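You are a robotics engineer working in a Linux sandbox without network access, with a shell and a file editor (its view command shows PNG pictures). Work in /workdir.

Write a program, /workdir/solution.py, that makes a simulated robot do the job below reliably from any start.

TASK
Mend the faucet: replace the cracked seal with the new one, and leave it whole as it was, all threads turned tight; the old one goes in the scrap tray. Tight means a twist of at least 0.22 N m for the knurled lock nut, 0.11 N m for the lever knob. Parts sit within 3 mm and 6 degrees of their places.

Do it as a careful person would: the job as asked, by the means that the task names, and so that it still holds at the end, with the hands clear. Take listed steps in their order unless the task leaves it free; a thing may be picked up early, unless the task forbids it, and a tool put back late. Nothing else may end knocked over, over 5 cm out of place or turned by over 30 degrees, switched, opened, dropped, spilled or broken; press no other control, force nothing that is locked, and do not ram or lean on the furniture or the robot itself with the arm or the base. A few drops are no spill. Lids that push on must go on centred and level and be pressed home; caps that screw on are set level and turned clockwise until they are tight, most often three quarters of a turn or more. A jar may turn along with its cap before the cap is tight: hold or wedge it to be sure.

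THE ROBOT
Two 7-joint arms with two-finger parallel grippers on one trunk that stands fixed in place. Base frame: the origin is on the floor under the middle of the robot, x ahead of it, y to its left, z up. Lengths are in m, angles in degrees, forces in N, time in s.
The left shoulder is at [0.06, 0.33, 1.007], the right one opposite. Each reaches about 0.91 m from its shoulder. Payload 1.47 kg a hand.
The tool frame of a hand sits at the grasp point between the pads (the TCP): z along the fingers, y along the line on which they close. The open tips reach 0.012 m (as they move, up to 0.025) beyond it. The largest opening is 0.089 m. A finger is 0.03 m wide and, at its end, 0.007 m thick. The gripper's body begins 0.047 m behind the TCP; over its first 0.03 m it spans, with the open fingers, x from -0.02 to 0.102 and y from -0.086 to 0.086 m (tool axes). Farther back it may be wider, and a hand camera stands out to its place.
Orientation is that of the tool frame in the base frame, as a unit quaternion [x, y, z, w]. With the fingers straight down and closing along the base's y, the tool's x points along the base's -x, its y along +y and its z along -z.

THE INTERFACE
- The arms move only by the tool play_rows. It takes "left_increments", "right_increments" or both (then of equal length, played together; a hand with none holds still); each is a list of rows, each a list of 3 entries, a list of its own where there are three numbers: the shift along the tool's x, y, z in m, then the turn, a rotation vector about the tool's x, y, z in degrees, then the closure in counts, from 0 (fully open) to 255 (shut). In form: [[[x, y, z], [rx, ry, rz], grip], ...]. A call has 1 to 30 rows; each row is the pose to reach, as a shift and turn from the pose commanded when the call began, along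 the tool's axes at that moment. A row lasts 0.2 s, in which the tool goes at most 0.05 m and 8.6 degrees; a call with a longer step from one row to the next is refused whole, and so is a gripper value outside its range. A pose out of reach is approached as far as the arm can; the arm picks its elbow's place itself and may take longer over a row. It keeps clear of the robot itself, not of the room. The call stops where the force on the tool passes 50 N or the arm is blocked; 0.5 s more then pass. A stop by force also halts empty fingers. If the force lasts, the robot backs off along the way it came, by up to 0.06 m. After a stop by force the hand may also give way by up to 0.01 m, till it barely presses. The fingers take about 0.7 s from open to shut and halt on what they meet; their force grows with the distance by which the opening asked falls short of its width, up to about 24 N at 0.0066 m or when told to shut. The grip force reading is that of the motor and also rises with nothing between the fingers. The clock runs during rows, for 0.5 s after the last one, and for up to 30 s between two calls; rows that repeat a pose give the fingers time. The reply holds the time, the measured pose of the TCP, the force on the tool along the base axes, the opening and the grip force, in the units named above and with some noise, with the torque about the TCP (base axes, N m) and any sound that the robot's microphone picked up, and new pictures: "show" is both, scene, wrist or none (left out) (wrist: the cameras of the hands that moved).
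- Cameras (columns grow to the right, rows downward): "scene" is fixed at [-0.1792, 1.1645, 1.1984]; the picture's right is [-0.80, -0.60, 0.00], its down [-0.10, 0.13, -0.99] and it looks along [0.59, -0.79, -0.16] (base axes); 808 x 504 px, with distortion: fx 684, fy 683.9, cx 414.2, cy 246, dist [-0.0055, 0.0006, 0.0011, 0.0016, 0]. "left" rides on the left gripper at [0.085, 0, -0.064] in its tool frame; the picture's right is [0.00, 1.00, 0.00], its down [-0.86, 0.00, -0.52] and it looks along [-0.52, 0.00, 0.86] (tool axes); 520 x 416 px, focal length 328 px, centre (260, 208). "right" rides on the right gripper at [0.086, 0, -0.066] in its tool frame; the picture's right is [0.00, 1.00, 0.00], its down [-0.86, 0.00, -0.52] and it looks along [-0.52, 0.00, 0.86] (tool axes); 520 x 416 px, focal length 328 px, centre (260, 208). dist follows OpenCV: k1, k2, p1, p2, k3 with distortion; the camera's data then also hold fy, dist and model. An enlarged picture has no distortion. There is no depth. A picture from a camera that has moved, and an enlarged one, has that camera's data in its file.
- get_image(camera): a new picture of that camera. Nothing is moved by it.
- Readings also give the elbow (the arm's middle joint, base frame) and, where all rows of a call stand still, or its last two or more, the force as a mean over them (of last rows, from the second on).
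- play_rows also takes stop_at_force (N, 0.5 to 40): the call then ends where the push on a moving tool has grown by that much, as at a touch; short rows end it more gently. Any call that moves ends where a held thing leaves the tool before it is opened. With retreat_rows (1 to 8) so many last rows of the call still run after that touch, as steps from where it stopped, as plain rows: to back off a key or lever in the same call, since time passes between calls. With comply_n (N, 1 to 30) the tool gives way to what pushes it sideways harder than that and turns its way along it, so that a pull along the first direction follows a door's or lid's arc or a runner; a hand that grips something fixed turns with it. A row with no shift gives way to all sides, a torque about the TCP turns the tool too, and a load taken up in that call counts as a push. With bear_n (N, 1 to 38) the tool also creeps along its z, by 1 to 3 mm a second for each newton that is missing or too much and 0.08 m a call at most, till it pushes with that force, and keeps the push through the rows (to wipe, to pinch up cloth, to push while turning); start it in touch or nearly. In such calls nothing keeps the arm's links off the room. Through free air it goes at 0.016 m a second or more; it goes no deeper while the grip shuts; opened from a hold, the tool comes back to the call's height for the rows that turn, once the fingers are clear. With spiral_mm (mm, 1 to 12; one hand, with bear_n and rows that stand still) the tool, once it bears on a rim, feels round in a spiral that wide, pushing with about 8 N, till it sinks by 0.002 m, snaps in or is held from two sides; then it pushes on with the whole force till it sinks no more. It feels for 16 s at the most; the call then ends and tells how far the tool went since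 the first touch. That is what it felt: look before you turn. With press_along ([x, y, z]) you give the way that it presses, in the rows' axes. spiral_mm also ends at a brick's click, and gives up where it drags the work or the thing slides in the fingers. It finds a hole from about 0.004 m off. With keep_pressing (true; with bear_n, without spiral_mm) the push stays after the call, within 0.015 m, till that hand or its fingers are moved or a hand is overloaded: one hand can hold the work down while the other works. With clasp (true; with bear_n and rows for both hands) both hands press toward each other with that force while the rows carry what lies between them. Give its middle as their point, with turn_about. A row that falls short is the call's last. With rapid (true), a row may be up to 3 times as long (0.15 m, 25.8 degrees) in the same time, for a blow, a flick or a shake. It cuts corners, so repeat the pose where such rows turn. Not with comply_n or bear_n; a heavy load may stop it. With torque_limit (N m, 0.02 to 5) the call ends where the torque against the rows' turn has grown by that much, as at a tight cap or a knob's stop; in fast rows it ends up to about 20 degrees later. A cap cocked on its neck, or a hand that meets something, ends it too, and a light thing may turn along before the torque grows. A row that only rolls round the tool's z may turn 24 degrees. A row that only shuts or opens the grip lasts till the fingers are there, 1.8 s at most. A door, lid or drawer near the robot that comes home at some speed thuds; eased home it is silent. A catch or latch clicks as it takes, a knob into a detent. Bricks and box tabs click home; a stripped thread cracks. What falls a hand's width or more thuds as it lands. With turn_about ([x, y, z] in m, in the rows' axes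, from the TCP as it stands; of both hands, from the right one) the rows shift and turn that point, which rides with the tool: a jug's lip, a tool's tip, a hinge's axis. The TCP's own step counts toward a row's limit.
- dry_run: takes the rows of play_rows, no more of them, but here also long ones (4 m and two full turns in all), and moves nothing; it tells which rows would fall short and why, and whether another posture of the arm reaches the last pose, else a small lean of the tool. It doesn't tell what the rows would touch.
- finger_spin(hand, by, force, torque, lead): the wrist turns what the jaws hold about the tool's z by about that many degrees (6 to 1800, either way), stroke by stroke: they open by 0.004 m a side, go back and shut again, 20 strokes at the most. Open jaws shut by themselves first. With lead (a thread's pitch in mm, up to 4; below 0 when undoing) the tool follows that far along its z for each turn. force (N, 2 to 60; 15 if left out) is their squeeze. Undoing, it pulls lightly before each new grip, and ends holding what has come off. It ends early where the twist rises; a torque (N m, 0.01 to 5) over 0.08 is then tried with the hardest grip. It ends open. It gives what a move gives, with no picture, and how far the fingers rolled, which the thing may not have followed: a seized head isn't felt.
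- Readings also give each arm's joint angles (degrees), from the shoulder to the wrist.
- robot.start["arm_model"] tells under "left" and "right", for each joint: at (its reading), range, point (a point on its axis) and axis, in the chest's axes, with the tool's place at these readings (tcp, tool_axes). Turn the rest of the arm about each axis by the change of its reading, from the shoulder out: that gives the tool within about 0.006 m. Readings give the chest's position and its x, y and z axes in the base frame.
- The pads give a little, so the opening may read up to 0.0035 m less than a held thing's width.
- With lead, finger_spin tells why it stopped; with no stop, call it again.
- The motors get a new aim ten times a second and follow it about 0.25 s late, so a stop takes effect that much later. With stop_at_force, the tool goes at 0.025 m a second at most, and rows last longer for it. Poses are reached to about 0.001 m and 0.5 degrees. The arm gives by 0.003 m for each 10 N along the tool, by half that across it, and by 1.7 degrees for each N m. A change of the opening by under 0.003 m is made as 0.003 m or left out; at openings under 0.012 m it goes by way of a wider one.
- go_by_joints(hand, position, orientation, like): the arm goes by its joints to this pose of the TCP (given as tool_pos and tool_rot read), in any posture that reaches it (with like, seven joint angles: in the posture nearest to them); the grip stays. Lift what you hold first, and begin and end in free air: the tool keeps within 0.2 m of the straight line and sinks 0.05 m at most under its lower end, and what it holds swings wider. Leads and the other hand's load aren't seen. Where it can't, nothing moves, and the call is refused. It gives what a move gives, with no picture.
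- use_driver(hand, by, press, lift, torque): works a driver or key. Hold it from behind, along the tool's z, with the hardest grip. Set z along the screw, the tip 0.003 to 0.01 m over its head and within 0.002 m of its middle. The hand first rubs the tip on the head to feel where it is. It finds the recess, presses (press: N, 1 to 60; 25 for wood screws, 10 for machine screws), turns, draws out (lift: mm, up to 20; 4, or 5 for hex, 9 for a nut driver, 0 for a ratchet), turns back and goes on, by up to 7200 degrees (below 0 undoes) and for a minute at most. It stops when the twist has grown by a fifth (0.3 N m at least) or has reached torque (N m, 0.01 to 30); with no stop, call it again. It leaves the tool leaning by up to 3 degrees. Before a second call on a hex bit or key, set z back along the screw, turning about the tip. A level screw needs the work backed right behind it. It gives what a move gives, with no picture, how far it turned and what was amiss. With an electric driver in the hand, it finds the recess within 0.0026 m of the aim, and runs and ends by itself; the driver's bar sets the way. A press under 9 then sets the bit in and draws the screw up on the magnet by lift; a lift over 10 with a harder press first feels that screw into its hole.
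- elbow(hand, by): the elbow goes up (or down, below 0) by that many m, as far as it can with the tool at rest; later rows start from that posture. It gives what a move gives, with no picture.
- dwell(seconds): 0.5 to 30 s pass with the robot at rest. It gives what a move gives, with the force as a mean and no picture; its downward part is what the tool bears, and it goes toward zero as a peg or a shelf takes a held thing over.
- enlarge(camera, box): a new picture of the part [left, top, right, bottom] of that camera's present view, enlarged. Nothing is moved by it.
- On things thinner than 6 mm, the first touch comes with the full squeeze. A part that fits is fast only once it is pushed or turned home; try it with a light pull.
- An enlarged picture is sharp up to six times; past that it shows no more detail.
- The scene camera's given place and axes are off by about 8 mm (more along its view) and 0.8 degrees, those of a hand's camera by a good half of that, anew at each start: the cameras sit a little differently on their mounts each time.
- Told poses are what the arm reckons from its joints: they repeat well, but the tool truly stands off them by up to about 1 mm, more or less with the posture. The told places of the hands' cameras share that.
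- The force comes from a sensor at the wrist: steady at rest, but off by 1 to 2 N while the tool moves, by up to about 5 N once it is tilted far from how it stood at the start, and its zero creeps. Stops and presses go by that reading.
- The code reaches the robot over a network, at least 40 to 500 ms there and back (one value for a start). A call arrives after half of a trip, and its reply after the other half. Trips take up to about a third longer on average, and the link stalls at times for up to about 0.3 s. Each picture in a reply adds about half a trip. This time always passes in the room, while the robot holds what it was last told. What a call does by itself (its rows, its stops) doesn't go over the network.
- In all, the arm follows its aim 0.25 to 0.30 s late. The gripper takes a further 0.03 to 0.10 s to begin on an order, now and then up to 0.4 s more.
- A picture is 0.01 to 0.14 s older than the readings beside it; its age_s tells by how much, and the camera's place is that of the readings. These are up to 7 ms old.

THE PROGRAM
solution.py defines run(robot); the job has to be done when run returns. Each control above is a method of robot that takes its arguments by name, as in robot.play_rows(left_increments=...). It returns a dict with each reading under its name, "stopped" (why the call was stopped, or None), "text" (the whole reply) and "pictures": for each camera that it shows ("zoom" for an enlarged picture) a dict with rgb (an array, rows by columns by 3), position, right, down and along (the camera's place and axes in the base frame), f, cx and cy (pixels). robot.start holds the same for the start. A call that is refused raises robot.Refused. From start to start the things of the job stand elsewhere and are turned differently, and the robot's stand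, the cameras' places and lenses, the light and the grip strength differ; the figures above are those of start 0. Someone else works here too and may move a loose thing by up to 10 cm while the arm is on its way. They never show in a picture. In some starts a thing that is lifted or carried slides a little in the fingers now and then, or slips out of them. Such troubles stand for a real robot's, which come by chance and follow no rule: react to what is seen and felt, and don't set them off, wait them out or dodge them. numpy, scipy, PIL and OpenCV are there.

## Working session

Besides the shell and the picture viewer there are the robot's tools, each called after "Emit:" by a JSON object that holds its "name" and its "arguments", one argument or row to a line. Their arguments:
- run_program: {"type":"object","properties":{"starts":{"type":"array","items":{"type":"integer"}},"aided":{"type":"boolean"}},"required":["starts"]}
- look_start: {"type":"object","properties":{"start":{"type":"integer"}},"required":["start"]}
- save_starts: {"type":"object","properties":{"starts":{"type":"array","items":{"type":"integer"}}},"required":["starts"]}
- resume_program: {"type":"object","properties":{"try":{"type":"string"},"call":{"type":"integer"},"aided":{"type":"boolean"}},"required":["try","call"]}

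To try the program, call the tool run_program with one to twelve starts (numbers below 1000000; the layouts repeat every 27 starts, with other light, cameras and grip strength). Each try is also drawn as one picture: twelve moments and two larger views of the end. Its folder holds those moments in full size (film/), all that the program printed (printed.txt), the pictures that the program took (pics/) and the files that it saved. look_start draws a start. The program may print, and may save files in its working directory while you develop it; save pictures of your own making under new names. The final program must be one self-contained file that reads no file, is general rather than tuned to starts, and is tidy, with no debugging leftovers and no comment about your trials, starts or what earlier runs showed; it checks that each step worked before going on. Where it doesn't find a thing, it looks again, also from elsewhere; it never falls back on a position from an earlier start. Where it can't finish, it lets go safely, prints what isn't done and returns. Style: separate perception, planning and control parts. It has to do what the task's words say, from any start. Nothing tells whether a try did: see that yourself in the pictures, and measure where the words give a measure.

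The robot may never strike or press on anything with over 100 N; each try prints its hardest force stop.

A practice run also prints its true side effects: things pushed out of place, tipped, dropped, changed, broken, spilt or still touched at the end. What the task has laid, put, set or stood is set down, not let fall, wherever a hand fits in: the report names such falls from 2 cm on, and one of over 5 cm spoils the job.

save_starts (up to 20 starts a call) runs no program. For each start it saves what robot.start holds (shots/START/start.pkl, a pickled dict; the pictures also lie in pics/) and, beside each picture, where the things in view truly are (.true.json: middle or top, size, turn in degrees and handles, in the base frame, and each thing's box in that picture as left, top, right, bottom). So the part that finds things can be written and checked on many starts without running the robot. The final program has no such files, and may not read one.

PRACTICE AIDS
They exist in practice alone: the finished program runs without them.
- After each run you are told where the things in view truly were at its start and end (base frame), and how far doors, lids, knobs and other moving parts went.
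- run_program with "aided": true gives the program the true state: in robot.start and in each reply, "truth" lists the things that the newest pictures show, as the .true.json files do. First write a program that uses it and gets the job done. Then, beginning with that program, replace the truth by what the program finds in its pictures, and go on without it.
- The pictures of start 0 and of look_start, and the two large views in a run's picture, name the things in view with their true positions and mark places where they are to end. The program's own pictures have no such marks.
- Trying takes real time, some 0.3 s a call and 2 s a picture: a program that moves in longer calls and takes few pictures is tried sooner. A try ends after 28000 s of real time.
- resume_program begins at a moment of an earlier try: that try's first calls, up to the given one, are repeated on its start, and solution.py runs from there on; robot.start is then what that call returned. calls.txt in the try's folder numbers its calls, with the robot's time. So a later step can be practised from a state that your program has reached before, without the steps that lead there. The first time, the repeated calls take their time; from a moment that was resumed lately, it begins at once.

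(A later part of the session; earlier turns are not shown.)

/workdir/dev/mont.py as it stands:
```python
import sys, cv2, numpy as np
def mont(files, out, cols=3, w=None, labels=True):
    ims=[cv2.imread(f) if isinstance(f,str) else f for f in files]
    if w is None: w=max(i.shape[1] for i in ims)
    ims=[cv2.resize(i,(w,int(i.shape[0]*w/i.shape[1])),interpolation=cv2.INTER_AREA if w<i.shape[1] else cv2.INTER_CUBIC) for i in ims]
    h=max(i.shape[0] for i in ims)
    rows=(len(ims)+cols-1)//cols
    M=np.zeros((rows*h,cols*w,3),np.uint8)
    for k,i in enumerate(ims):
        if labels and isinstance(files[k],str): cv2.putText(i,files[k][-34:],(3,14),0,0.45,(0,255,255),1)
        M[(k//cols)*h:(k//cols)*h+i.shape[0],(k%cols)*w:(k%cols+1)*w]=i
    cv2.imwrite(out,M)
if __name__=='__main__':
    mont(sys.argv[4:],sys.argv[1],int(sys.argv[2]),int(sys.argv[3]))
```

```bash
cd /workdir/dev; sed -n 481,919p src/f_job.py
```

```text
        fit = hand.measure(reach, swing)
        if fit.score < 0.3:
            fit = max(fit, hand.measure(0.03, 15), key=lambda one: one.score)
        if fit.score < 0.2:
            raise Failure("it cannot be made out how the spout sits in the fingers")
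        hand.hold.pose = fit.pose

    def top_over(self, seat):
        """The height at which the post or the peg ends."""
        return self.bench.foot[2] + (POST_TOP if self.bench.is_at_post(seat.origin) else PEG_TOP)

    def lift_spout(self, seat):
        """Draws the held spout off the post or the peg."""
        arm, hand, top = self.arm, self.hand, self.top_over(seat)
        for _ in range(5):
            self.remeasure_spout()
            pose = arm.aim * hand.hold.pose
            if pose.origin[2] > top + 0.008:
                return
            level = upright(pose.origin, pose.yaw)
            if pose.lean > 2.5:
                arm.feel(hand.hold.tool_at(level), 6, 0.002)
            arm.feel_along(UP * (top + 0.016 - pose.origin[2]), 12, 0.004)
        raise Failure("the spout does not come off")

    def enter_spout(self, seat):
        """Carries the held spout over the post or the peg, and lowers it until its bore is on the close fit there."""
        arm, hand = self.arm, self.hand
        entry = self.bench.foot[2] + (SHOULDER - 0.001 if self.bench.is_at_post(seat.origin) else PEG_TOP - 0.002)
        leaning = seat.nudged(swivel(0.5 * np.cross(heading(seat.yaw), UP)))

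        def tool_for(z, offset):
            return hand.hold.tool_at(Pose(at_height(seat.origin + turn("z", seat.yaw) @ offset, z), leaning.axes))

        hand.go(hand.hold.tool_at(Pose(at_height(seat.origin, self.top_over(seat) + 0.02), seat.axes)))
        for offset in search_pattern(0.0007) * 2:
            for _ in range(5):
                self.remeasure_spout()
                z = (arm.pose * hand.hold.pose).origin[2]
                if z < entry + 0.008:
                    break
                arm.move(tool_for(z, offset))
                arm.feel(tool_for(entry + 0.004, offset), 3, 0.004)
            arm.move(tool_for(entry + 0.003, offset))
            arm.feel(tool_for(entry - 0.012, offset), 3.5, 0.001)
            z = (arm.pose * hand.hold.pose).origin[2]
            trace('enter spout', z - entry, offset * 1000, arm.force)
            if z < entry - 0.006 or hand.has_dropped():
                return
            arm.rise_to(arm.aim.origin[2] + entry + 0.004 - z)
        raise Failure("the spout does not go on")

    def seat_spout(self, seat):
        """Pushes the entered spout down; where it sticks, eases the side load and lifts its tube a little."""
        arm, hand = self.arm, self.hand
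        arm.rest()
        free = arm.force
        for _ in range(6):
            hub = arm.aim * hand.hold.pose
            arm.feel_along(UP * (seat.origin[2] - 0.002 - hub.origin[2]), 7, 0.0025)
            hub = arm.pose * hand.hold.pose
            trace('seat spout', hub.origin[2] - seat.origin[2], arm.force - free)
            if hub.origin[2] < seat.origin[2] + 0.002 or hand.has_dropped():
                return
            ease = 0.00025 * (arm.force - free) * [1, 1, 0] + UP * 0.001
            tube_up = swivel(0.7 * np.cross(heading(seat.yaw), UP), hub.to_world([0, 0, 0.02]) - arm.aim.origin)
            arm.play([arm.aim.nudged(tube_up).shifted(ease)] * 2)

    def spout_height(self, seat):
        """How far over its seat the spout with its top seal is seen from over its tube, or None."""
        above = seat * SPOUT_HELD.inverse()
        self.hand.go(Pose(at_height(above.origin, max(above.origin[2] + 0.07, self.arm.aim.origin[2])), above.axes))
        view = self.arm.look_at(seat.origin + UP * 0.075, 0.06)
        bodies = [(POST, Pose(self.bench.foot))]
        fit = fit_shape(view, SPOUT.shape, seat.shifted(UP * 0.034), [slide(UP * 0.038), *level_slides(0.001)], bodies,
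                        accept=lambda pose: has_colour(view, SPOUT, pose, bodies))
        trace('spout height', (fit.pose.origin - seat.origin) * 1000, fit.score)
        return fit.pose.origin[2] - seat.origin[2] if fit.score > 0.2 else None

    def settle_top_seal(self):
        """Where the top seal has caught on the post's shoulder, centres it from two sides so that it slides down."""
        arm, bench = self.arm, self.bench
        for side in (45, -45, 45, -45):
            yaw = self.outward + wrap(bench.spout_yaw + side - self.outward, 180)
            height = self.height_on_post(TOP_SEAL, yaw)
            if height is not None and height < 0.004:
                return
            arm.jaws(0.066)
            arm.feel(grip_pose(GLIDE, bench.seat(GLIDE).origin, yaw), 4, 0.005)
            arm.jaws(0)
            arm.jaws(0.066)
        self.over_post()

    def move_spout(self, source, target):
        """Moves the spout from one seat to the other; it is taken again where it slides back or sticks."""
        arm, hand, bench = self.arm, self.hand, self.bench
        seat, height = source, 0.0
        for _ in range(7):
            self.grip_spout(seat.shifted(UP * height))
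            with suppress(Slipped):
                if seat is source:
                    self.lift_spout(source)
                    self.enter_spout(target)
                self.seat_spout(target)
            hand.release(0.045)
            seat = bench.places[SPOUT] = min(source, target, key=lambda one: span(one.origin, hand.left_at.origin))
            arm.rise_to(arm.aim.origin[2] + 0.05)
            height = self.spout_height(seat)
            if (height is None or height > 0.004) and bench.is_at_post(seat.origin):
                self.settle_top_seal()
                height = self.spout_height(seat)
            if need(height, "the spout with its top seal is not to be seen") < 0.004 and seat is target:
                return
        raise Failure("the spout does not go down to its seat")

    def park_spout(self):
        arm, bench = self.arm, self.bench
        seat = need(self.planner.peg_pose(), "the spout cannot be set on its peg")
        for rise in (0.07, 0.12, 0.17):
            self.hand.go((seat * SPOUT_HELD.inverse()).shifted(UP * rise))
            fit = fit_shape(arm.look_at(bench.peg + UP * 0.05, 0.055), PEG, upright(bench.peg, bench.yaw),
                            level_slides(0.02), contrast=0.06)
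            trace('peg', fit.pose, fit.score)
            if fit.score > 0.2:
                bench.peg = fit.pose.origin
                self.move_spout(bench.seat(SPOUT), upright(bench.peg + UP * PEG_FOOT, seat.yaw))
                return
        raise Failure("the peg is not to be seen")

    def return_spout(self):
        seat = self.bench.on_post(SPOUT.seat, self.bench.spout_yaw + DRAG)
        self.hand.go((seat * SPOUT_HELD.inverse()).shifted(UP * 0.095))
        self.move_spout(self.bench.places[SPOUT], upright(self.sight_post() + UP * SPOUT.seat, seat.yaw))
        self.settle_top_seal()

    def spout_error(self):
        """By how much the spout is turned from how it was found."""
        bench = self.bench
        self.stand_back()
        fit = fit_yaw(self.arm.look(), TUBE, bench.seat(SPOUT), 40)
        trace('spout yaw', fit.pose.yaw, fit.score)
        if fit.score < 0.2:
            raise Failure("the spout is not to be seen")
        return wrap(fit.pose.yaw - bench.spout_yaw)

    def swivel_spout(self, wanted):
        """Swivels the loose spout until it is turned by `wanted` from how it was found."""
        arm, bench = self.arm, self.bench
        held = tool_pose(tube_point(0.11), 180, 22).inverse()
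        for _ in range(3):
            error = self.spout_error()
            if abs(error - wanted) < 1:
                return
            grasps = [bench.on_post(SPOUT.seat, bench.spout_yaw + angle) * held.inverse()
                      for angle in np.linspace(error, wanted, 3 + int(abs(error - wanted)))]
            arm.jaws(0.045)
            self.hand.go(grasps[0].shifted(UP * 0.04))
            if not arm.feel(grasps[0], 5, 0.004):
                arm.jaws(0)
                arm.play(grasps[1:], stop_at_force=8)
            arm.jaws(0.045)
            arm.rise_to(arm.aim.origin[2] + 0.07)

    # ---- the seals

    def steep_approach(self, yaw):
        """Brings the steeply tilted, open hand over the post. Returns where the post stands for it."""
        above = grip_pose(OLD_SEAL, self.bench.foot + UP * 0.2, yaw, STEEP).shifted(UP * 0.03)
        self.hand.go(tool_pose(above.origin, yaw, 30))
        self.arm.move(above)
        self.arm.move(above.shifted(-UP * 0.07))
        return self.sight_post()

    def cock_on_shoulder(self, push):
        """Lets the held ring, which is around the thread, hang aslant on the post's shoulder."""
        arm = self.arm
        arm.feel_along(push * 0.007, 2.5, 0.001)
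        trace('side', arm.pose.origin, arm.stop_reason[:20])
        arm.feel_along(-UP * 0.012, 2, 0.001)
        trace('shoulder', arm.pose.origin, arm.stop_reason[:20])
        self.hand.release(0.062)

    def lift_old_seal(self, yaw):
        """Lifts the cracked seal off the post, with a new grip on the way. Returns whether the jaws got hold of it."""
        arm, hand, forward = self.arm, self.hand, heading(yaw)
        arm.jaws(0.062)
        foot = self.steep_approach(yaw)
        seat = Pose(foot + UP * OLD_SEAL.seat)
        grasp = grip_pose(OLD_SEAL, seat.origin, yaw, STEEP, lift=-0.002)
        arm.move(grasp.shifted(UP * 0.02))
        arm.feel(grasp, 4, 0.002)
        trace('at old seal', (arm.pose.origin - grasp.origin) * 1000, arm.joints)
        if hand.close_on(OLD_SEAL, seat):
            arm.feel_along(UP * 0.081, 10, 0.005)
            self.cock_on_shoulder(-forward)
        else:
            arm.jaws(0.062)
        cocked, axes = foot - 0.0015 * forward + UP * (SHOULDER - 0.003), tool_axes(yaw, 42)
        arm.feel(Pose(cocked - axes @ [0.003, 0, 0.003], axes), 8, 0.004)
        if not hand.close_on(OLD_SEAL, Pose(cocked)):
            arm.jaws(0.062)
            self.leave_post(yaw)
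            return False
        arm.feel_along(0.002 * forward + UP * 0.012, 10, 0.002)
        arm.move(arm.aim.shifted(UP * 0.1), step=0.015)
        trace('old seal up', arm.width)
        hand.hold = Hold(OLD_SEAL, Pose([0.003, 0, 0.016], tool_axes(0, 25).T), max(arm.width, 0.02))
        return True

    def lay_in_tray(self):
        """Lays the held seal in the scrap tray. Returns whether it has stayed in the jaws until then."""
        arm, hand, bench = self.arm, self.hand, self.bench
        for _ in range(5):
            if hand.has_dropped():
                break
            goal = need(self.planner.over_tray(hand.hold), "the scrap tray is out of reach")
            hand.go(goal.shifted(UP * 0.13))
            tray = find_tray(arm.look(), bench.foot[2])
            if tray and span(tray.origin, bench.tray.origin) < 0.008:
                arm.move(goal.shifted(UP * 0.04))
                arm.feel(goal.shifted(-UP * 0.012), 2, 0.003)
                trace('in tray', (arm.pose.origin - goal.origin) * 1000, arm.width)
                break
            bench.tray = tray or hand.find_tray()
        else:
            raise Failure("the scrap tray does not stay where it is seen")
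        laid = not hand.has_dropped()
        hand.release(0.056)
        arm.rise_to(arm.aim.origin[2] + 0.08)
        return laid

    def scrap_old_seal(self):
        arm, hand, bench = self.arm, self.hand, self.bench
        yaw = need(self.planner.steep_yaw(), "the hand cannot get at the cracked seal")
        hand.find_tray()
        for _ in range(6):
            held = hand.take(OLD_SEAL) if OLD_SEAL in bench.places else self.lift_old_seal(yaw)
            laid = held and self.lay_in_tray()
            if laid and find_lying(arm.look_at(bench.tray.origin, 0.07), OLD_SEAL, bench.tray.shifted(UP * TRAY_FLOOR), 0.028):
                return
            pose = hand.find(OLD_SEAL, hand.left_at.origin if held else bench.foot)
            if bench.is_in_tray(pose.origin) if pose else laid:
                return
        raise Failure("the cracked seal cannot be brought to the scrap tray")

    def leave_post(self, yaw):
        """Takes the steeply tilted hand up and away from the post."""
        self.arm.rise_to(self.clear + 0.03)
        self.arm.move(tool_pose(self.arm.aim.origin + UP * 0.01, yaw, 30))

    def hang_new_seal(self, yaw):
        """Fetches the new seal and hangs it on the post's shoulder, where it can be gripped from the side."""
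        if self.hand.fetch(NEW_SEAL, upright(at_height(self.bench.foot, self.clear + 0.004), yaw)):
            self.arm.feel(self.hand.hold.tool_at(self.bench.on_post(SHOULDER + 0.004, yaw)), 3, 0.004)
            trace('new seal at thread', self.arm.pose.origin, self.arm.width, self.arm.stop_reason[:20])
            self.cock_on_shoulder(heading(yaw))
        else:
            self.steep_approach(yaw)

    def lower_new_seal(self, foot, yaw):
        """Takes the seal where it hangs, if it does, and carries it down the post."""
        arm, hand = self.arm, self.hand
        seat = Pose(foot + UP * NEW_SEAL.seat)
        seated = grip_pose(NEW_SEAL, seat.origin, yaw, STEEP, lift=-0.001)
        entry = seated.shifted(UP * (SHOULDER + 0.004 - NEW_SEAL.seat))
        middle, axes = seated.to_local(seat.origin + UP * 0.0045), tool_axes(yaw, 48)
        arm.feel(Pose(foot + 0.0015 * heading(yaw) + UP * (SHOULDER - 0.003) - axes @ middle, axes), 8, 0.004)
        if not hand.close_on(NEW_SEAL, seat):
            arm.jaws(0.062)
            arm.move(entry.shifted(UP * 0.012))
            return
        arm.feel_along(UP * 0.006, 5, 0.002)
        arm.feel(entry, 6, 0.002)
        arm.rest()
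        free = arm.force
        for offset in search_pattern(0.0008, 1):
            arm.feel(entry.shifted(offset), 4, 0.001)
            arm.feel(entry.shifted(offset - UP * 0.016), 9, 0.001)
            trace('new seal in', offset * 1000, (arm.pose.origin - entry.origin) * 1000, arm.force - free)
            if arm.pose.origin[2] < entry.origin[2] - 0.012:
                break
            arm.rise_to(entry.origin[2])
        for _ in range(5):
            arm.play([arm.aim.shifted(0.0003 * (arm.force - free) * [1, 1, 0])] * 2)
            arm.feel_along(UP * (seated.origin[2] - arm.aim.origin[2]), 7, 0.003)
            trace('new seal down', (arm.pose.origin - seated.origin) * 1000, arm.force - free)
            if arm.pose.origin[2] < seated.origin[2] + 0.005:
                break
        hand.release(0.062)
        arm.rise_to(arm.aim.origin[2] + 0.017)

    def press_seal_home(self, foot, yaw):
        """Presses on the seal from above with half open jaws. Returns how far over its seat it is felt."""
        arm = self.arm
        on_top = grip_pose(NEW_SEAL, foot + UP * NEW_SEAL.seat, yaw, STEEP, lift=NEW_SEAL.shape.height)
        arm.move(Pose(at_height(on_top.origin, arm.aim.origin[2]), on_top.axes))
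        arm.jaws(0.044)
        arm.feel(on_top.shifted(-UP * 0.012), 10, 0.003)
        height = arm.pose.origin[2] - on_top.origin[2]
        trace('pressed', height * 1000, arm.force, arm.stop_reason[:20])
        arm.rise_to(arm.aim.origin[2] + 0.006)
        arm.jaws(0.062)
        return height

    def fit_new_seal(self):
        yaw = need(self.planner.steep_yaw(), "the hand cannot get at the seal's seat")
        self.arm.jaws(0.062)
        foot, height = self.steep_approach(yaw), -np.inf
        for _ in range(5):
            if height < 0:
                self.leave_post(yaw)
                self.hang_new_seal(yaw)
            self.lower_new_seal(foot, yaw)
            height = self.press_seal_home(foot, yaw)
            if abs(height) < 0.004:
                self.leave_post(yaw)
                return
        raise Failure("the new seal does not go down to its seat")

    # ---- building up

    def lower_onto_post(self, part, yaw, rest):
        """Lowers the held part until it is `rest` over its seat, feeling round where it catches."""
        arm, hand = self.arm, self.hand
        seat = self.bench.seat(part).origin
        for offset in search_pattern(0.0007):
            goal = hand.hold.tool_at(upright(seat + offset, yaw))
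            arm.move(Pose(at_height(goal.origin, arm.aim.origin[2]), goal.axes))
            arm.feel(goal.shifted(-UP * 0.003), 4, 0.0025)
            if rest + 0.002 < arm.pose.origin[2] - goal.origin[2] < part.catch - 0.002:
                arm.feel_along(-UP * (arm.pose.origin[2] - goal.origin[2] + 0.002), 10, 0.002)
            height = arm.pose.origin[2] - goal.origin[2]
            trace('lowered', part.name, offset * 1000, height * 1000, arm.force)
            if hand.has_dropped():
                return False
            if height < rest + 0.002:
                return True
            arm.rise_to(arm.aim.origin[2] + 0.003)
        return False

    def bears_twist(self, part):
        """Whether the part holds out against well over its twist; the pads may first slide to its flats."""
        arm, hand, seat = self.arm, self.hand, self.bench.seat(part)
        arm.move(grip_pose(part, seat.origin, self.outward + 30))
        arm.rest()
        zero, twists = arm.torque[2], [0.0]
        if not hand.close_on(part, seat):
            arm.jaws(part.width + 0.013)
            return False
        while len(twists) < 55 and twists[-1] < 1.4 * part.twist:
            arm.roll(0.6)
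            moving = arm.torque[2]
            arm.rest()
            twists.append(min(moving, arm.torque[2]) - zero)
        trace('twists', np.round(twists, 2))
        hand.release()
        return twists[-1] >= 1.4 * part.twist

    def screw_down(self, part, height):
        """Screws on the part, which is `height` over its seat. Returns whether it gets tight."""
        arm, seat = self.arm, self.bench.seat(part)
        self.hand.hold = None
        for _ in range(7):
            rolled = arm.spin(720, part.pitch, 1.4 * part.twist)
            tight = bool(arm.stop_reason)
            height = max(0.0, height - rolled / 360 * part.pitch)
            trace('spin', rolled, height * 1000, arm.pose.origin, arm.joints[6], arm.stop_reason)
            arm.jaws(part.width + 0.013)
            arm.roll(wrap(tool_angles(arm.aim.axes)[0] - self.outward) - 30, step=20, free=True)
            arm.move(grip_pose(part, seat.origin + UP * height, self.outward + 30))
            if tight and self.bears_twist(part):
                return True
        return False

    def fasten(self, part, yaw, height):
        """Lets go of the part on the post, screwing it down if it has a thread. Returns whether it is then in place."""
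        if not part.pitch:
            self.hand.release()
        elif not self.screw_down(part, height):
            return False
        self.bench.places[part] = self.bench.seat(part)
        return not self.stands_proud(part, yaw if part is LEVER else self.outward)

    def put_back(self, part):
        arm, hand, bench = self.arm, self.hand, self.bench
        yaw = bench.lever_yaw if part is LEVER else self.outward + 30 * bool(part.pitch)
        for _ in range(5):
            near = bench.foot
            if hand.fetch(part, upright(at_height(bench.foot, self.clear), yaw)):
                if not self.lower_onto_post(part, yaw, TURNS * part.pitch):
                    arm.rise_to(self.clear + 0.03)
                    if hand.set_down():
                        continue
                    near = hand.left_at.origin
                elif self.fasten(part, yaw, TURNS * part.pitch):
                    return
            self.lay_aside(part, near)
        raise Failure(f"the {part.name} does not go on")

    def reach_for_nut(self, yaw):
        self.arm.jaws(NUT.width + 0.013)
        self.over_post(yaw)
        self.arm.feel(grip_pose(NUT, self.bench.seat(NUT).origin, yaw), 8, 0.004)

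    def lock_spout(self):
        """Puts back the lock nut so that it locks the spout turned as it was found."""
        self.swivel_spout(DRAG)
        self.put_back(NUT)
        for _ in range(2):
            if abs(self.spout_error()) < 1.6:
                return
            self.reach_for_nut(self.outward - 90)
            if not self.hand.close_on(NUT, self.bench.seat(NUT)):
                raise Failure("the lock nut cannot be gripped")
            self.arm.roll(-180, NUT.pitch / 2)
            self.hand.release()
            self.over_post()
            self.swivel_spout(DRAG)
            self.reach_for_nut(self.outward)
            if not self.fasten(NUT, self.outward, NUT.pitch / 2):
                raise Failure("the lock nut does not get tight")


def run(robot):
    repair, steps = None, [("all of the repair",)]
    try:
        repair = Repair(*Survey(robot).run())
        steps = repair.steps()
        while steps:
            _, step, *arguments = steps[0]
            trace('=====', steps[0][0])
            step(*arguments)
            steps.pop(0)
        print("The faucet is mended.")
    except (Failure, robot.Refused) as trouble:
        print(f"Stopped: {trouble}. Not done: " + "; ".join(step[0] for step in steps) + ".")
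        if repair:
            with suppress(Failure, robot.Refused):
                repair.hand.let_go()
```

```bash
cd /workdir/dev; ls; cat build.py ed.py mkres.py off.py
```

```text
__pycache__
a.png
b.png
b0.png
b1.png
b2.png
b3.png
b4.png
b5.png
build.py
e1.py
ed.py
exp1.py
harness.py
job_collect.py
k1.py
kin.py
lib.py
m.png
main.py
mkres.py
mont.py
mount3.pkl
mount6.pkl
mount7.pkl
off.py
p0.png
p1.png
p2.png
p3.png
p4.png
p5.png
peg.py
pegs.pkl
res_state.py
side.py
src
src_v040b
t1.py
t_a.py
t_body.py
t_cal.py
t_cal2.py
t_col.py
t_col2.py
t_err.py
t_kin.py
t_log.py
t_moved.py
t_nut.py
t_peg.py
t_plan.py
t_reach.py
t_rim.py
t_side.py
t_slab.py
t_sur.py
t_wood.py
"""build.py [final] [job file]: concatenates src/*.py into ../solution.py (with the dev harness unless 'final')."""
import sys,glob,re
final='final' in sys.argv
extra=[a for a in sys.argv[1:] if a.endswith('.py')]
txt=''.join(open(f).read() for f in sorted(glob.glob('/workdir/dev/src/*.py')))
open('/workdir/dev/main.py','w').write(txt+'\n\ndef trace(*a): pass\n')
if final:
    txt='\n'.join(l for l in txt.split('\n') if not l.lstrip().startswith('trace(')).rstrip('\n')+'\n'
else:
    txt+='\n'+''.join(open(f).read() for f in extra)+open('/workdir/dev/harness.py').read()
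open('/workdir/solution.py','w').write(txt)
compile(txt,'solution.py','exec'); print('lines',txt.count('\n'))
def sub(f,a,b):
    f='/workdir/dev/src/'+{'a':'a_base','b':'b_shapes','c':'c_perception','d':'d_planning','e':'e_control','f':'f_job'}[f]+'.py' if len(f)==1 else f
    s=open(f).read(); assert s.count(a)==1,(f,s.count(a),a); open(f,'w').write(s.replace(a,b))
"""mkres.py run call: writes res_state.py (state of that run at the last step boundary <= call) for resume experiments"""
import sys,pickle,base64,glob,zlib
d=glob.glob(f'/workdir/runs/{sys.argv[1]}')[0]; call=int(sys.argv[2]); S=pickle.load(open(d+'/log.pkl','rb'))
start=S['log'][0][2]
if 'arm_model' not in start: raise SystemExit('resumed run')
start={k:v for k,v in start.items() if k!='truth'}
k=max(k for k in S['extra'] if k<=call); state=pickle.loads(S['extra'][k])
grip=[l[1]['left_increments'][-1][2] for l in S['log'][:call+1] if 'left_increments' in l[1]][-1]
blob=base64.b64encode(zlib.compress(pickle.dumps((start,state,grip)))).decode()
open('res_state.py','w').write('''
def restore(robot):
    import pickle,base64,zlib,types
    start,d,grip=pickle.loads(zlib.decompress(base64.b64decode(%r)))
    for p in start['pictures'].values(): p['rgb']=np.zeros((416,520,3),np.uint8)
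    arm=Arm(types.SimpleNamespace(start=start),d['side']); arm.robot=robot; arm.grip=grip
    arm.camera.mount=Pose(*d['mount']); arm.camera.wood=d['wood']
    arm.rest(); arm._resync()
    PARTS={p.name:p for p in (KNOB,LEVER,DOME,NUT,GLIDE,TOP_SEAL,OLD_SEAL,NEW_SEAL,SPOUT)}
    b=Bench(d['foot'],TableMap(d['foot']),*d['yaws'],d['peg'],d['tray'] and Pose(*d['tray']),{PARTS[k]:Pose(*v) for k,v in d['places'].items()})
    b.table.bare=d['bare']; b.table._update()
    repair=Repair(arm,b); steps=repair.steps()
    return repair,steps[[s[0] for s in steps].index(d['step']):]
def play_steps(steps):
    for name,step,*arguments in steps:
        trace('=====',name); step(*arguments)
'''%blob)
print(d,'step',state['step'],'from call',k,'grip',grip)
"""offline helpers"""
import main,pickle,glob,json,re
from main import *
from mont import mont
np.set_printoptions(precision=4,suppress=True,linewidth=200,legacy='1.25')
def verbose(on=True): main.trace=(lambda *a: print('   ',*[f'{x:.4g}' if isinstance(x,float) else f'<{x.origin.round(4)} yaw {x.yaw:.1f} lean {x.lean:.1f}>' if isinstance(x,Pose) else x for x in a])) if on else (lambda *a:None)
def pic(path):
    d=json.load(open(path.replace('.png','.json'))); d['rgb']=cv2.imread(path)[:,:,::-1].copy(); return d
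def camera_of(start):
    d=pickle.load(open(f'/workdir/shots/{start}/start.pkl','rb'))
    return HandCamera(d['pictures']['left'],Pose(d['left_tool_pos'],Rotation.from_quat(d['left_tool_rot']).as_matrix()))
def draw(view,items,bodies=(),zoom=1):
    im=np.ascontiguousarray(cv2.resize(view.rgb[:,:,::-1].astype(np.uint8),None,fx=zoom,fy=zoom,interpolation=cv2.INTER_CUBIC))
    for shape,pose,*col in items:
        P,D=shape.edges(pose.to_local(view.pose.origin)); W=pose.to_world(P); ok=~hidden(view,W,[(shape,pose),*bodies])
        for u in (view.project(W[ok])+.5)*zoom-.5: cv2.circle(im,(int(u[0]*16),int(u[1]*16)),16,col[0] if col else (0,255,0),-1,cv2.LINE_AA,4)
    return im
def rim_map(items,rs,zs,arc=None):
    """items: (view,pose); mean edge support of circles (r,z) in mm"""
    M=np.zeros((len(zs),len(rs))); a=np.linspace(0,360,120,endpoint=False)
    for v,pose in items:
        aa=a if arc is None else azimuth(pose.to_local(v.pose.origin))+np.linspace(*arc,60)
        for i,r in enumerate(rs):
            M[:,i]+=edge_support(v,r/1000*heading(aa),heading(aa+90),pose,np.array([slide(pose.axes[:,2]*z/1000) for z in zs]),1,.12)
    return M/len(items)
def rim_peaks(M,rs,zs,n=10):
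    pk=np.argwhere(ndimage.maximum_filter(M,7)==M); pk=sorted(pk,key=lambda p:-M[tuple(p)])[:n]
    return [(round(float(rs[j]),1),round(float(zs[i]),1),round(float(M[i,j]),2)) for i,j in pk]
PARTS={p.name:p for p in (KNOB,LEVER,DOME,NUT,GLIDE,TOP_SEAL,OLD_SEAL,NEW_SEAL,SPOUT)}
class Run:
    """a run's log: R.view(call) gives the calibrated View of that call's picture"""
    def __init__(s,name):
        s.dir=(glob.glob(f'/workdir/runs/{name}')+glob.glob(f'/workdir/runs/{name}*'))[0]; s.S=pickle.load(open(s.dir+'/log.pkl','rb')); s.log=s.S['log']
        st=s.log[0][2]; s.state=pickle.loads(s.S['extra'][min(s.S['extra'])]) if s.S['extra'] else None
        s.side=s.state['side'] if s.state else 'left'
        s.cam=HandCamera(pic(s.dir+f'/pics/000_{s.side}.png'),Pose(st[s.side+'_tool_pos'],Rotation.from_quat(st[s.side+'_tool_rot']).as_matrix()))
        if s.state: s.cam.mount=Pose(*s.state['mount']); s.cam.wood=s.state['wood']; s.foot=s.state['foot']
        files=sorted(f for f in glob.glob(s.dir+'/pics/*.png') if not f.split('/')[-1].startswith('000')); files.sort(key=lambda f:int(f.split('/')[-1].split('_')[0]))
        calls=[i for i,l in enumerate(s.log) if i and l[2].get('pictures')]
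        s.files=dict(zip(calls,files[-len(calls):]))
    def view(s,n):
        w=[l[2][s.side+'_gripper_width'] for l in s.log[:n+1] if s.side+'_gripper_width' in l[2]][-1]
        return s.cam.view(pic(s.files[n]),w)
    def truth(s,n): return {t['name']:t for t in s.log[n][2].get('truth') or []}
    def bench(s,n):
        d=pickle.loads(s.S['extra'][max(k for k in s.S['extra'] if k<=n)]); b=Bench(d['foot'],TableMap(d['foot']),*d['yaws'],d['peg'],d['tray'] and Pose(*d['tray']),{PARTS[k]:Pose(*v) for k,v in d['places'].items()})
        b.table.bare=d['bare']; b.table._update(); return b
def known_views(runs,part):
    """(kind,view,pose) with the part at a known height"""
    out=[]
    for R in runs:
        txt=open(R.dir+'/trace.txt').read().split('\n'); last=None
        for i,l in enumerate(txt):
            m=re.match(rf'\[(\d+) \d+s\] lying {part.name} <\[(.*?)\] yaw (\S+) .*> (\S+) True',l)
            if m and int(m[1])>45: last=upright(np.array(m[2].split(),float),float(m[3])); out.append(('far',R.view(int(m[1])),last))
            m=re.match(rf'\[(\d+) \d+s\] grip {part.name}',l)
            if m:
                n=int(m[1])+1
                if any(x.startswith(f'[{n} ') and 'held' in x for x in txt[i:i+9]):
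                    v=R.view(n)
                    if v.tool.origin[2]<.8: out.append(('near',v,last))
    return out
```

```bash
cd /workdir/dev; cp -r src src_v042b; cat harness.py; grep -n "=====" ../runs/042_start27/trace.txt; ls ../runs | tail -20; grep -n "dropped\|lying" ../runs/042_start8/trace.txt | cut -c1-170 | head -40
```

```text
# ---------------- dev harness ----------------
import pickle as _pickle, traceback as _tb, time as _time
np.set_printoptions(precision=4,suppress=True,linewidth=200,legacy='1.25')
_S={'n':0,'t':0,'seen':{},'log':[],'extra':{}}
def _fmt(x):
    if isinstance(x,Pose): return f'<{x.origin.round(4)} yaw {x.yaw:.1f} lean {x.lean:.1f}>'
    if isinstance(x,(float,np.floating)): return f'{x:.4g}'
    return str(x)
_F=open('trace.txt','w',buffering=1)
def _p(*a): print(*a,file=_F)
def _save():
    b,a=_R[0].bench,_R[0].arm
    _S['extra'][_S['n']]=_pickle.dumps(dict(step=_S['step'],side=a.side,grip=a.grip,mount=(a.camera.mount.origin,a.camera.mount.axes),wood=a.camera.wood,foot=b.foot,bare=b.table.bare,
        yaws=(b.yaw,b.lever_yaw,b.spout_yaw),peg=b.peg,tray=b.tray and (b.tray.origin,b.tray.axes),places={k.name:(v.origin,v.axes) for k,v in b.places.items()}))
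    _pickle.dump(_S,open('log.pkl','wb'))
_R=[]; _steps=Repair.steps
def _st(s): _R[:]=[s]; return _steps(s)
Repair.steps=_st
def trace(*a):
    if a[0]=='=====': _S['step']=a[1]; _save()
    _p(f"[{_S['n']} {_S['t']:.0f}s]",*[_fmt(x) for x in a])
class _Rec:
    def __init__(s,r): s._r=r; s.start=r.start; s.Refused=r.Refused; s._note('start',{},r.start)
    def _note(s,name,k,r):
        _S['t']=r.get('t',_S['t'])
        _S['log'].append((name,k,{a:({c:{x:y for x,y in p.items() if x!='rgb'} for c,p in b.items()} if a=='pictures' else b) for a,b in r.items() if a!='text' or name=='finger_spin'}))
        for t in r.get('truth') or []:
            if t['name']=='scrap tray' and 'top' in t or not any(w in t['name'] for w in ('seal','spout','glide','dome','lever','nut','tray','leaflet')): continue
            v=np.array([*t.get('centre',t.get('top')),t.get('yaw',0)/1000*(t['name'] in('swivel spout','faucet lever')),t.get('tilt',0)/1000]); o=_S['seen'].get(t['name'])
            if r.get('pictures') and (o is None or np.abs(v-o).max()>.0005):
                _S['seen'][t['name']]=v; _p(f"      TRUE {t['name']} {v[:3]} yaw {t.get('yaw')} tilt {t.get('tilt')}")
        if r.get('stopped') and 'changed by as much' not in r['stopped'] and 'touch' not in r['stopped']: _p(f"      STOP[{_S['n']}] {r['stopped'][:150]}")
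        if 'heard' in r.get('text',''): _p('      SOUND',[l for l in r['text'].split('\n') if 'heard' in l])
    def __getattr__(s,name):
        f=getattr(s._r,name)
        def call(**k):
            r=f(**k); _S['n']+=1; s._note(name,k,r); return r
        return call
_run=run
def run(robot):
    t0=_time.time()
    try: _run(_Rec(robot))
    except Exception: print(_tb.format_exc()[-700:]); _p(_tb.format_exc())
    _pickle.dump(_S,open('log.pkl','wb')); print('calls',_S['n'],'pics',sum(bool(l[2].get('pictures')) for l in _S['log']),'sim',_S['t'],'real',round(_time.time()-t0),'cpu',round(_time.process_time()))
29:[37 78s] ===== take off the lever knob
50:[132 280s] ===== take off the faucet lever
59:[153 323s] ===== take off the dome cover
68:[175 367s] ===== take off the knurled lock nut
94:[278 586s] ===== take off the glide ring
104:[299 630s] ===== set the spout and its top seal on the peg
129:[339 706s] ===== put the cracked seal in the scrap tray
147:[374 779s] ===== fit the new seal
167:[431 893s] ===== put back the spout and its top seal
194:[467 964s] ===== put back the glide ring
211:[499 1024s] ===== put back the knurled lock nut
242:[597 1302s] ===== put back the dome cover
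257:[627 1356s] ===== put back the faucet lever
272:[654 1406s] ===== put back the lever knob
295:[702 1612s] ===== take the hand clear
040_start13
040_start2
040_start4
040_start5
040_start7
040_start8
040_start9
041_start13
042_start10
042_start11
042_start13
042_start27
042_start28
042_start29
042_start30
042_start31
042_start32
042_start33
042_start39
042_start8
28:[40 74s] lying new seal <[ 0.7087 -0.0474  0.74  ] yaw 0.0 lean 0.0> 0.8056 True [-0.3599 -0.0996 -1.0933]
49:[138 251s] lying lever knob <[0.5169 0.1505 0.74  ] yaw -21.3 lean 0.0> 0.4899 True [ 0.7366 -1.0845 -0.9215]
58:[161 291s] lying faucet lever <[0.6775 0.4062 0.74  ] yaw 7.9 lean 0.0> 0.5395 True [-0.4344 -0.1268 -0.182 ]
67:[181 326s] dropped dome cover <[0.5183 0.247  0.9835] yaw -40.0 lean 0.4>
69:[186 337s] lying dome cover <[0.5184 0.2503 0.74  ] yaw 0.0 lean 0.0> 0.7554 True [-0.5004 -0.127  -0.2861]
70:[187 337s] lying dome cover <[0.5186 0.2501 0.74  ] yaw 0.0 lean 0.0> 0.7151 True [-0.4679 -0.1235 -0.3506]
96:[290 533s] lying knurled lock nut <[0.5815 0.4387 0.74  ] yaw 41.5 lean 0.0> 0.6206 True [ 0.6333  0.454  -0.4272]
107:[312 574s] lying glide ring <[0.5008 0.3584 0.74  ] yaw 33.7 lean 0.0> 0.7144 True None
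149:[390 706s] lying cracked seal <[ 0.5846 -0.0131  0.743 ] yaw 14.5 lean 0.0> 0.608 True [-0.0609 -0.0518  0.7702]
154:[407 733s] lying new seal <[ 0.7095 -0.0491  0.74  ] yaw 0.0 lean 0.0> 0.6445 True [-0.3782 -0.0889 -1.157 ]
164:[431 771s] lying new seal <[0.6143 0.3264 0.74  ] yaw -60.2 lean 0.0> 0.7218 True [-0.3965 -0.1026 -1.1149]
166:[436 778s] lying new seal <[0.6142 0.3269 0.74  ] yaw -60.2 lean 0.0> 0.675 True [-0.3993 -0.0864 -1.1725]
176:[452 801s] dropped new seal <[0.6143 0.3275 0.9501] yaw -0.3 lean 0.0>
179:[458 812s] lying new seal <[0.6243 0.3385 0.74  ] yaw 0.0 lean 0.0> 0.811 True [-0.4053 -0.1007 -1.1756]
180:[459 812s] lying new seal <[0.6241 0.3385 0.74  ] yaw 0.0 lean 0.0> 0.773 True [-0.4156 -0.1086 -1.1889]
182:[463 819s] lying new seal <[0.6239 0.3391 0.74  ] yaw 0.0 lean 0.0> 0.6959 True [-0.3896 -0.0903 -1.1341]
228:[552 970s] lying glide ring <[0.5006 0.3581 0.74  ] yaw 33.7 lean 0.0> 0.7034 True None
248:[586 1023s] lying knurled lock nut <[0.5816 0.4387 0.74  ] yaw 41.5 lean 0.0> 0.5761 True [ 0.6171  0.4418 -0.4861]
276:[641 1236s] lying dome cover <[0.5194 0.25   0.74  ] yaw 0.0 lean 0.0> 0.6163 True [-0.4341 -0.1101 -0.5569]
286:[658 1260s] dropped dome cover <[0.5191 0.2494 0.9076] yaw -39.8 lean 0.4>
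289:[664 1271s] lying dome cover <[0.5194 0.2479 0.74  ] yaw 0.0 lean 0.0> 0.7452 True [-0.4916 -0.1177 -0.2883]
290:[665 1271s] lying dome cover <[0.5196 0.2475 0.74  ] yaw 0.0 lean 0.0> 0.7194 True [-0.4679 -0.1153 -0.3419]
292:[670 1282s] lying dome cover <[0.5204 0.248  0.74  ] yaw 0.0 lean 0.0> 0.6201 True [-0.4238 -0.1151 -0.5791]
308:[699 1325s] lying faucet lever <[0.6776 0.4065 0.74  ] yaw 8.0 lean 0.0> 0.5516 True [-0.4559 -0.1224 -0.1509]
323:[730 1376s] lying lever knob <[0.5166 0.1505 0.74  ] yaw -21.3 lean 0.0> 0.4904 True [ 0.7347 -1.0819 -0.9376]
```

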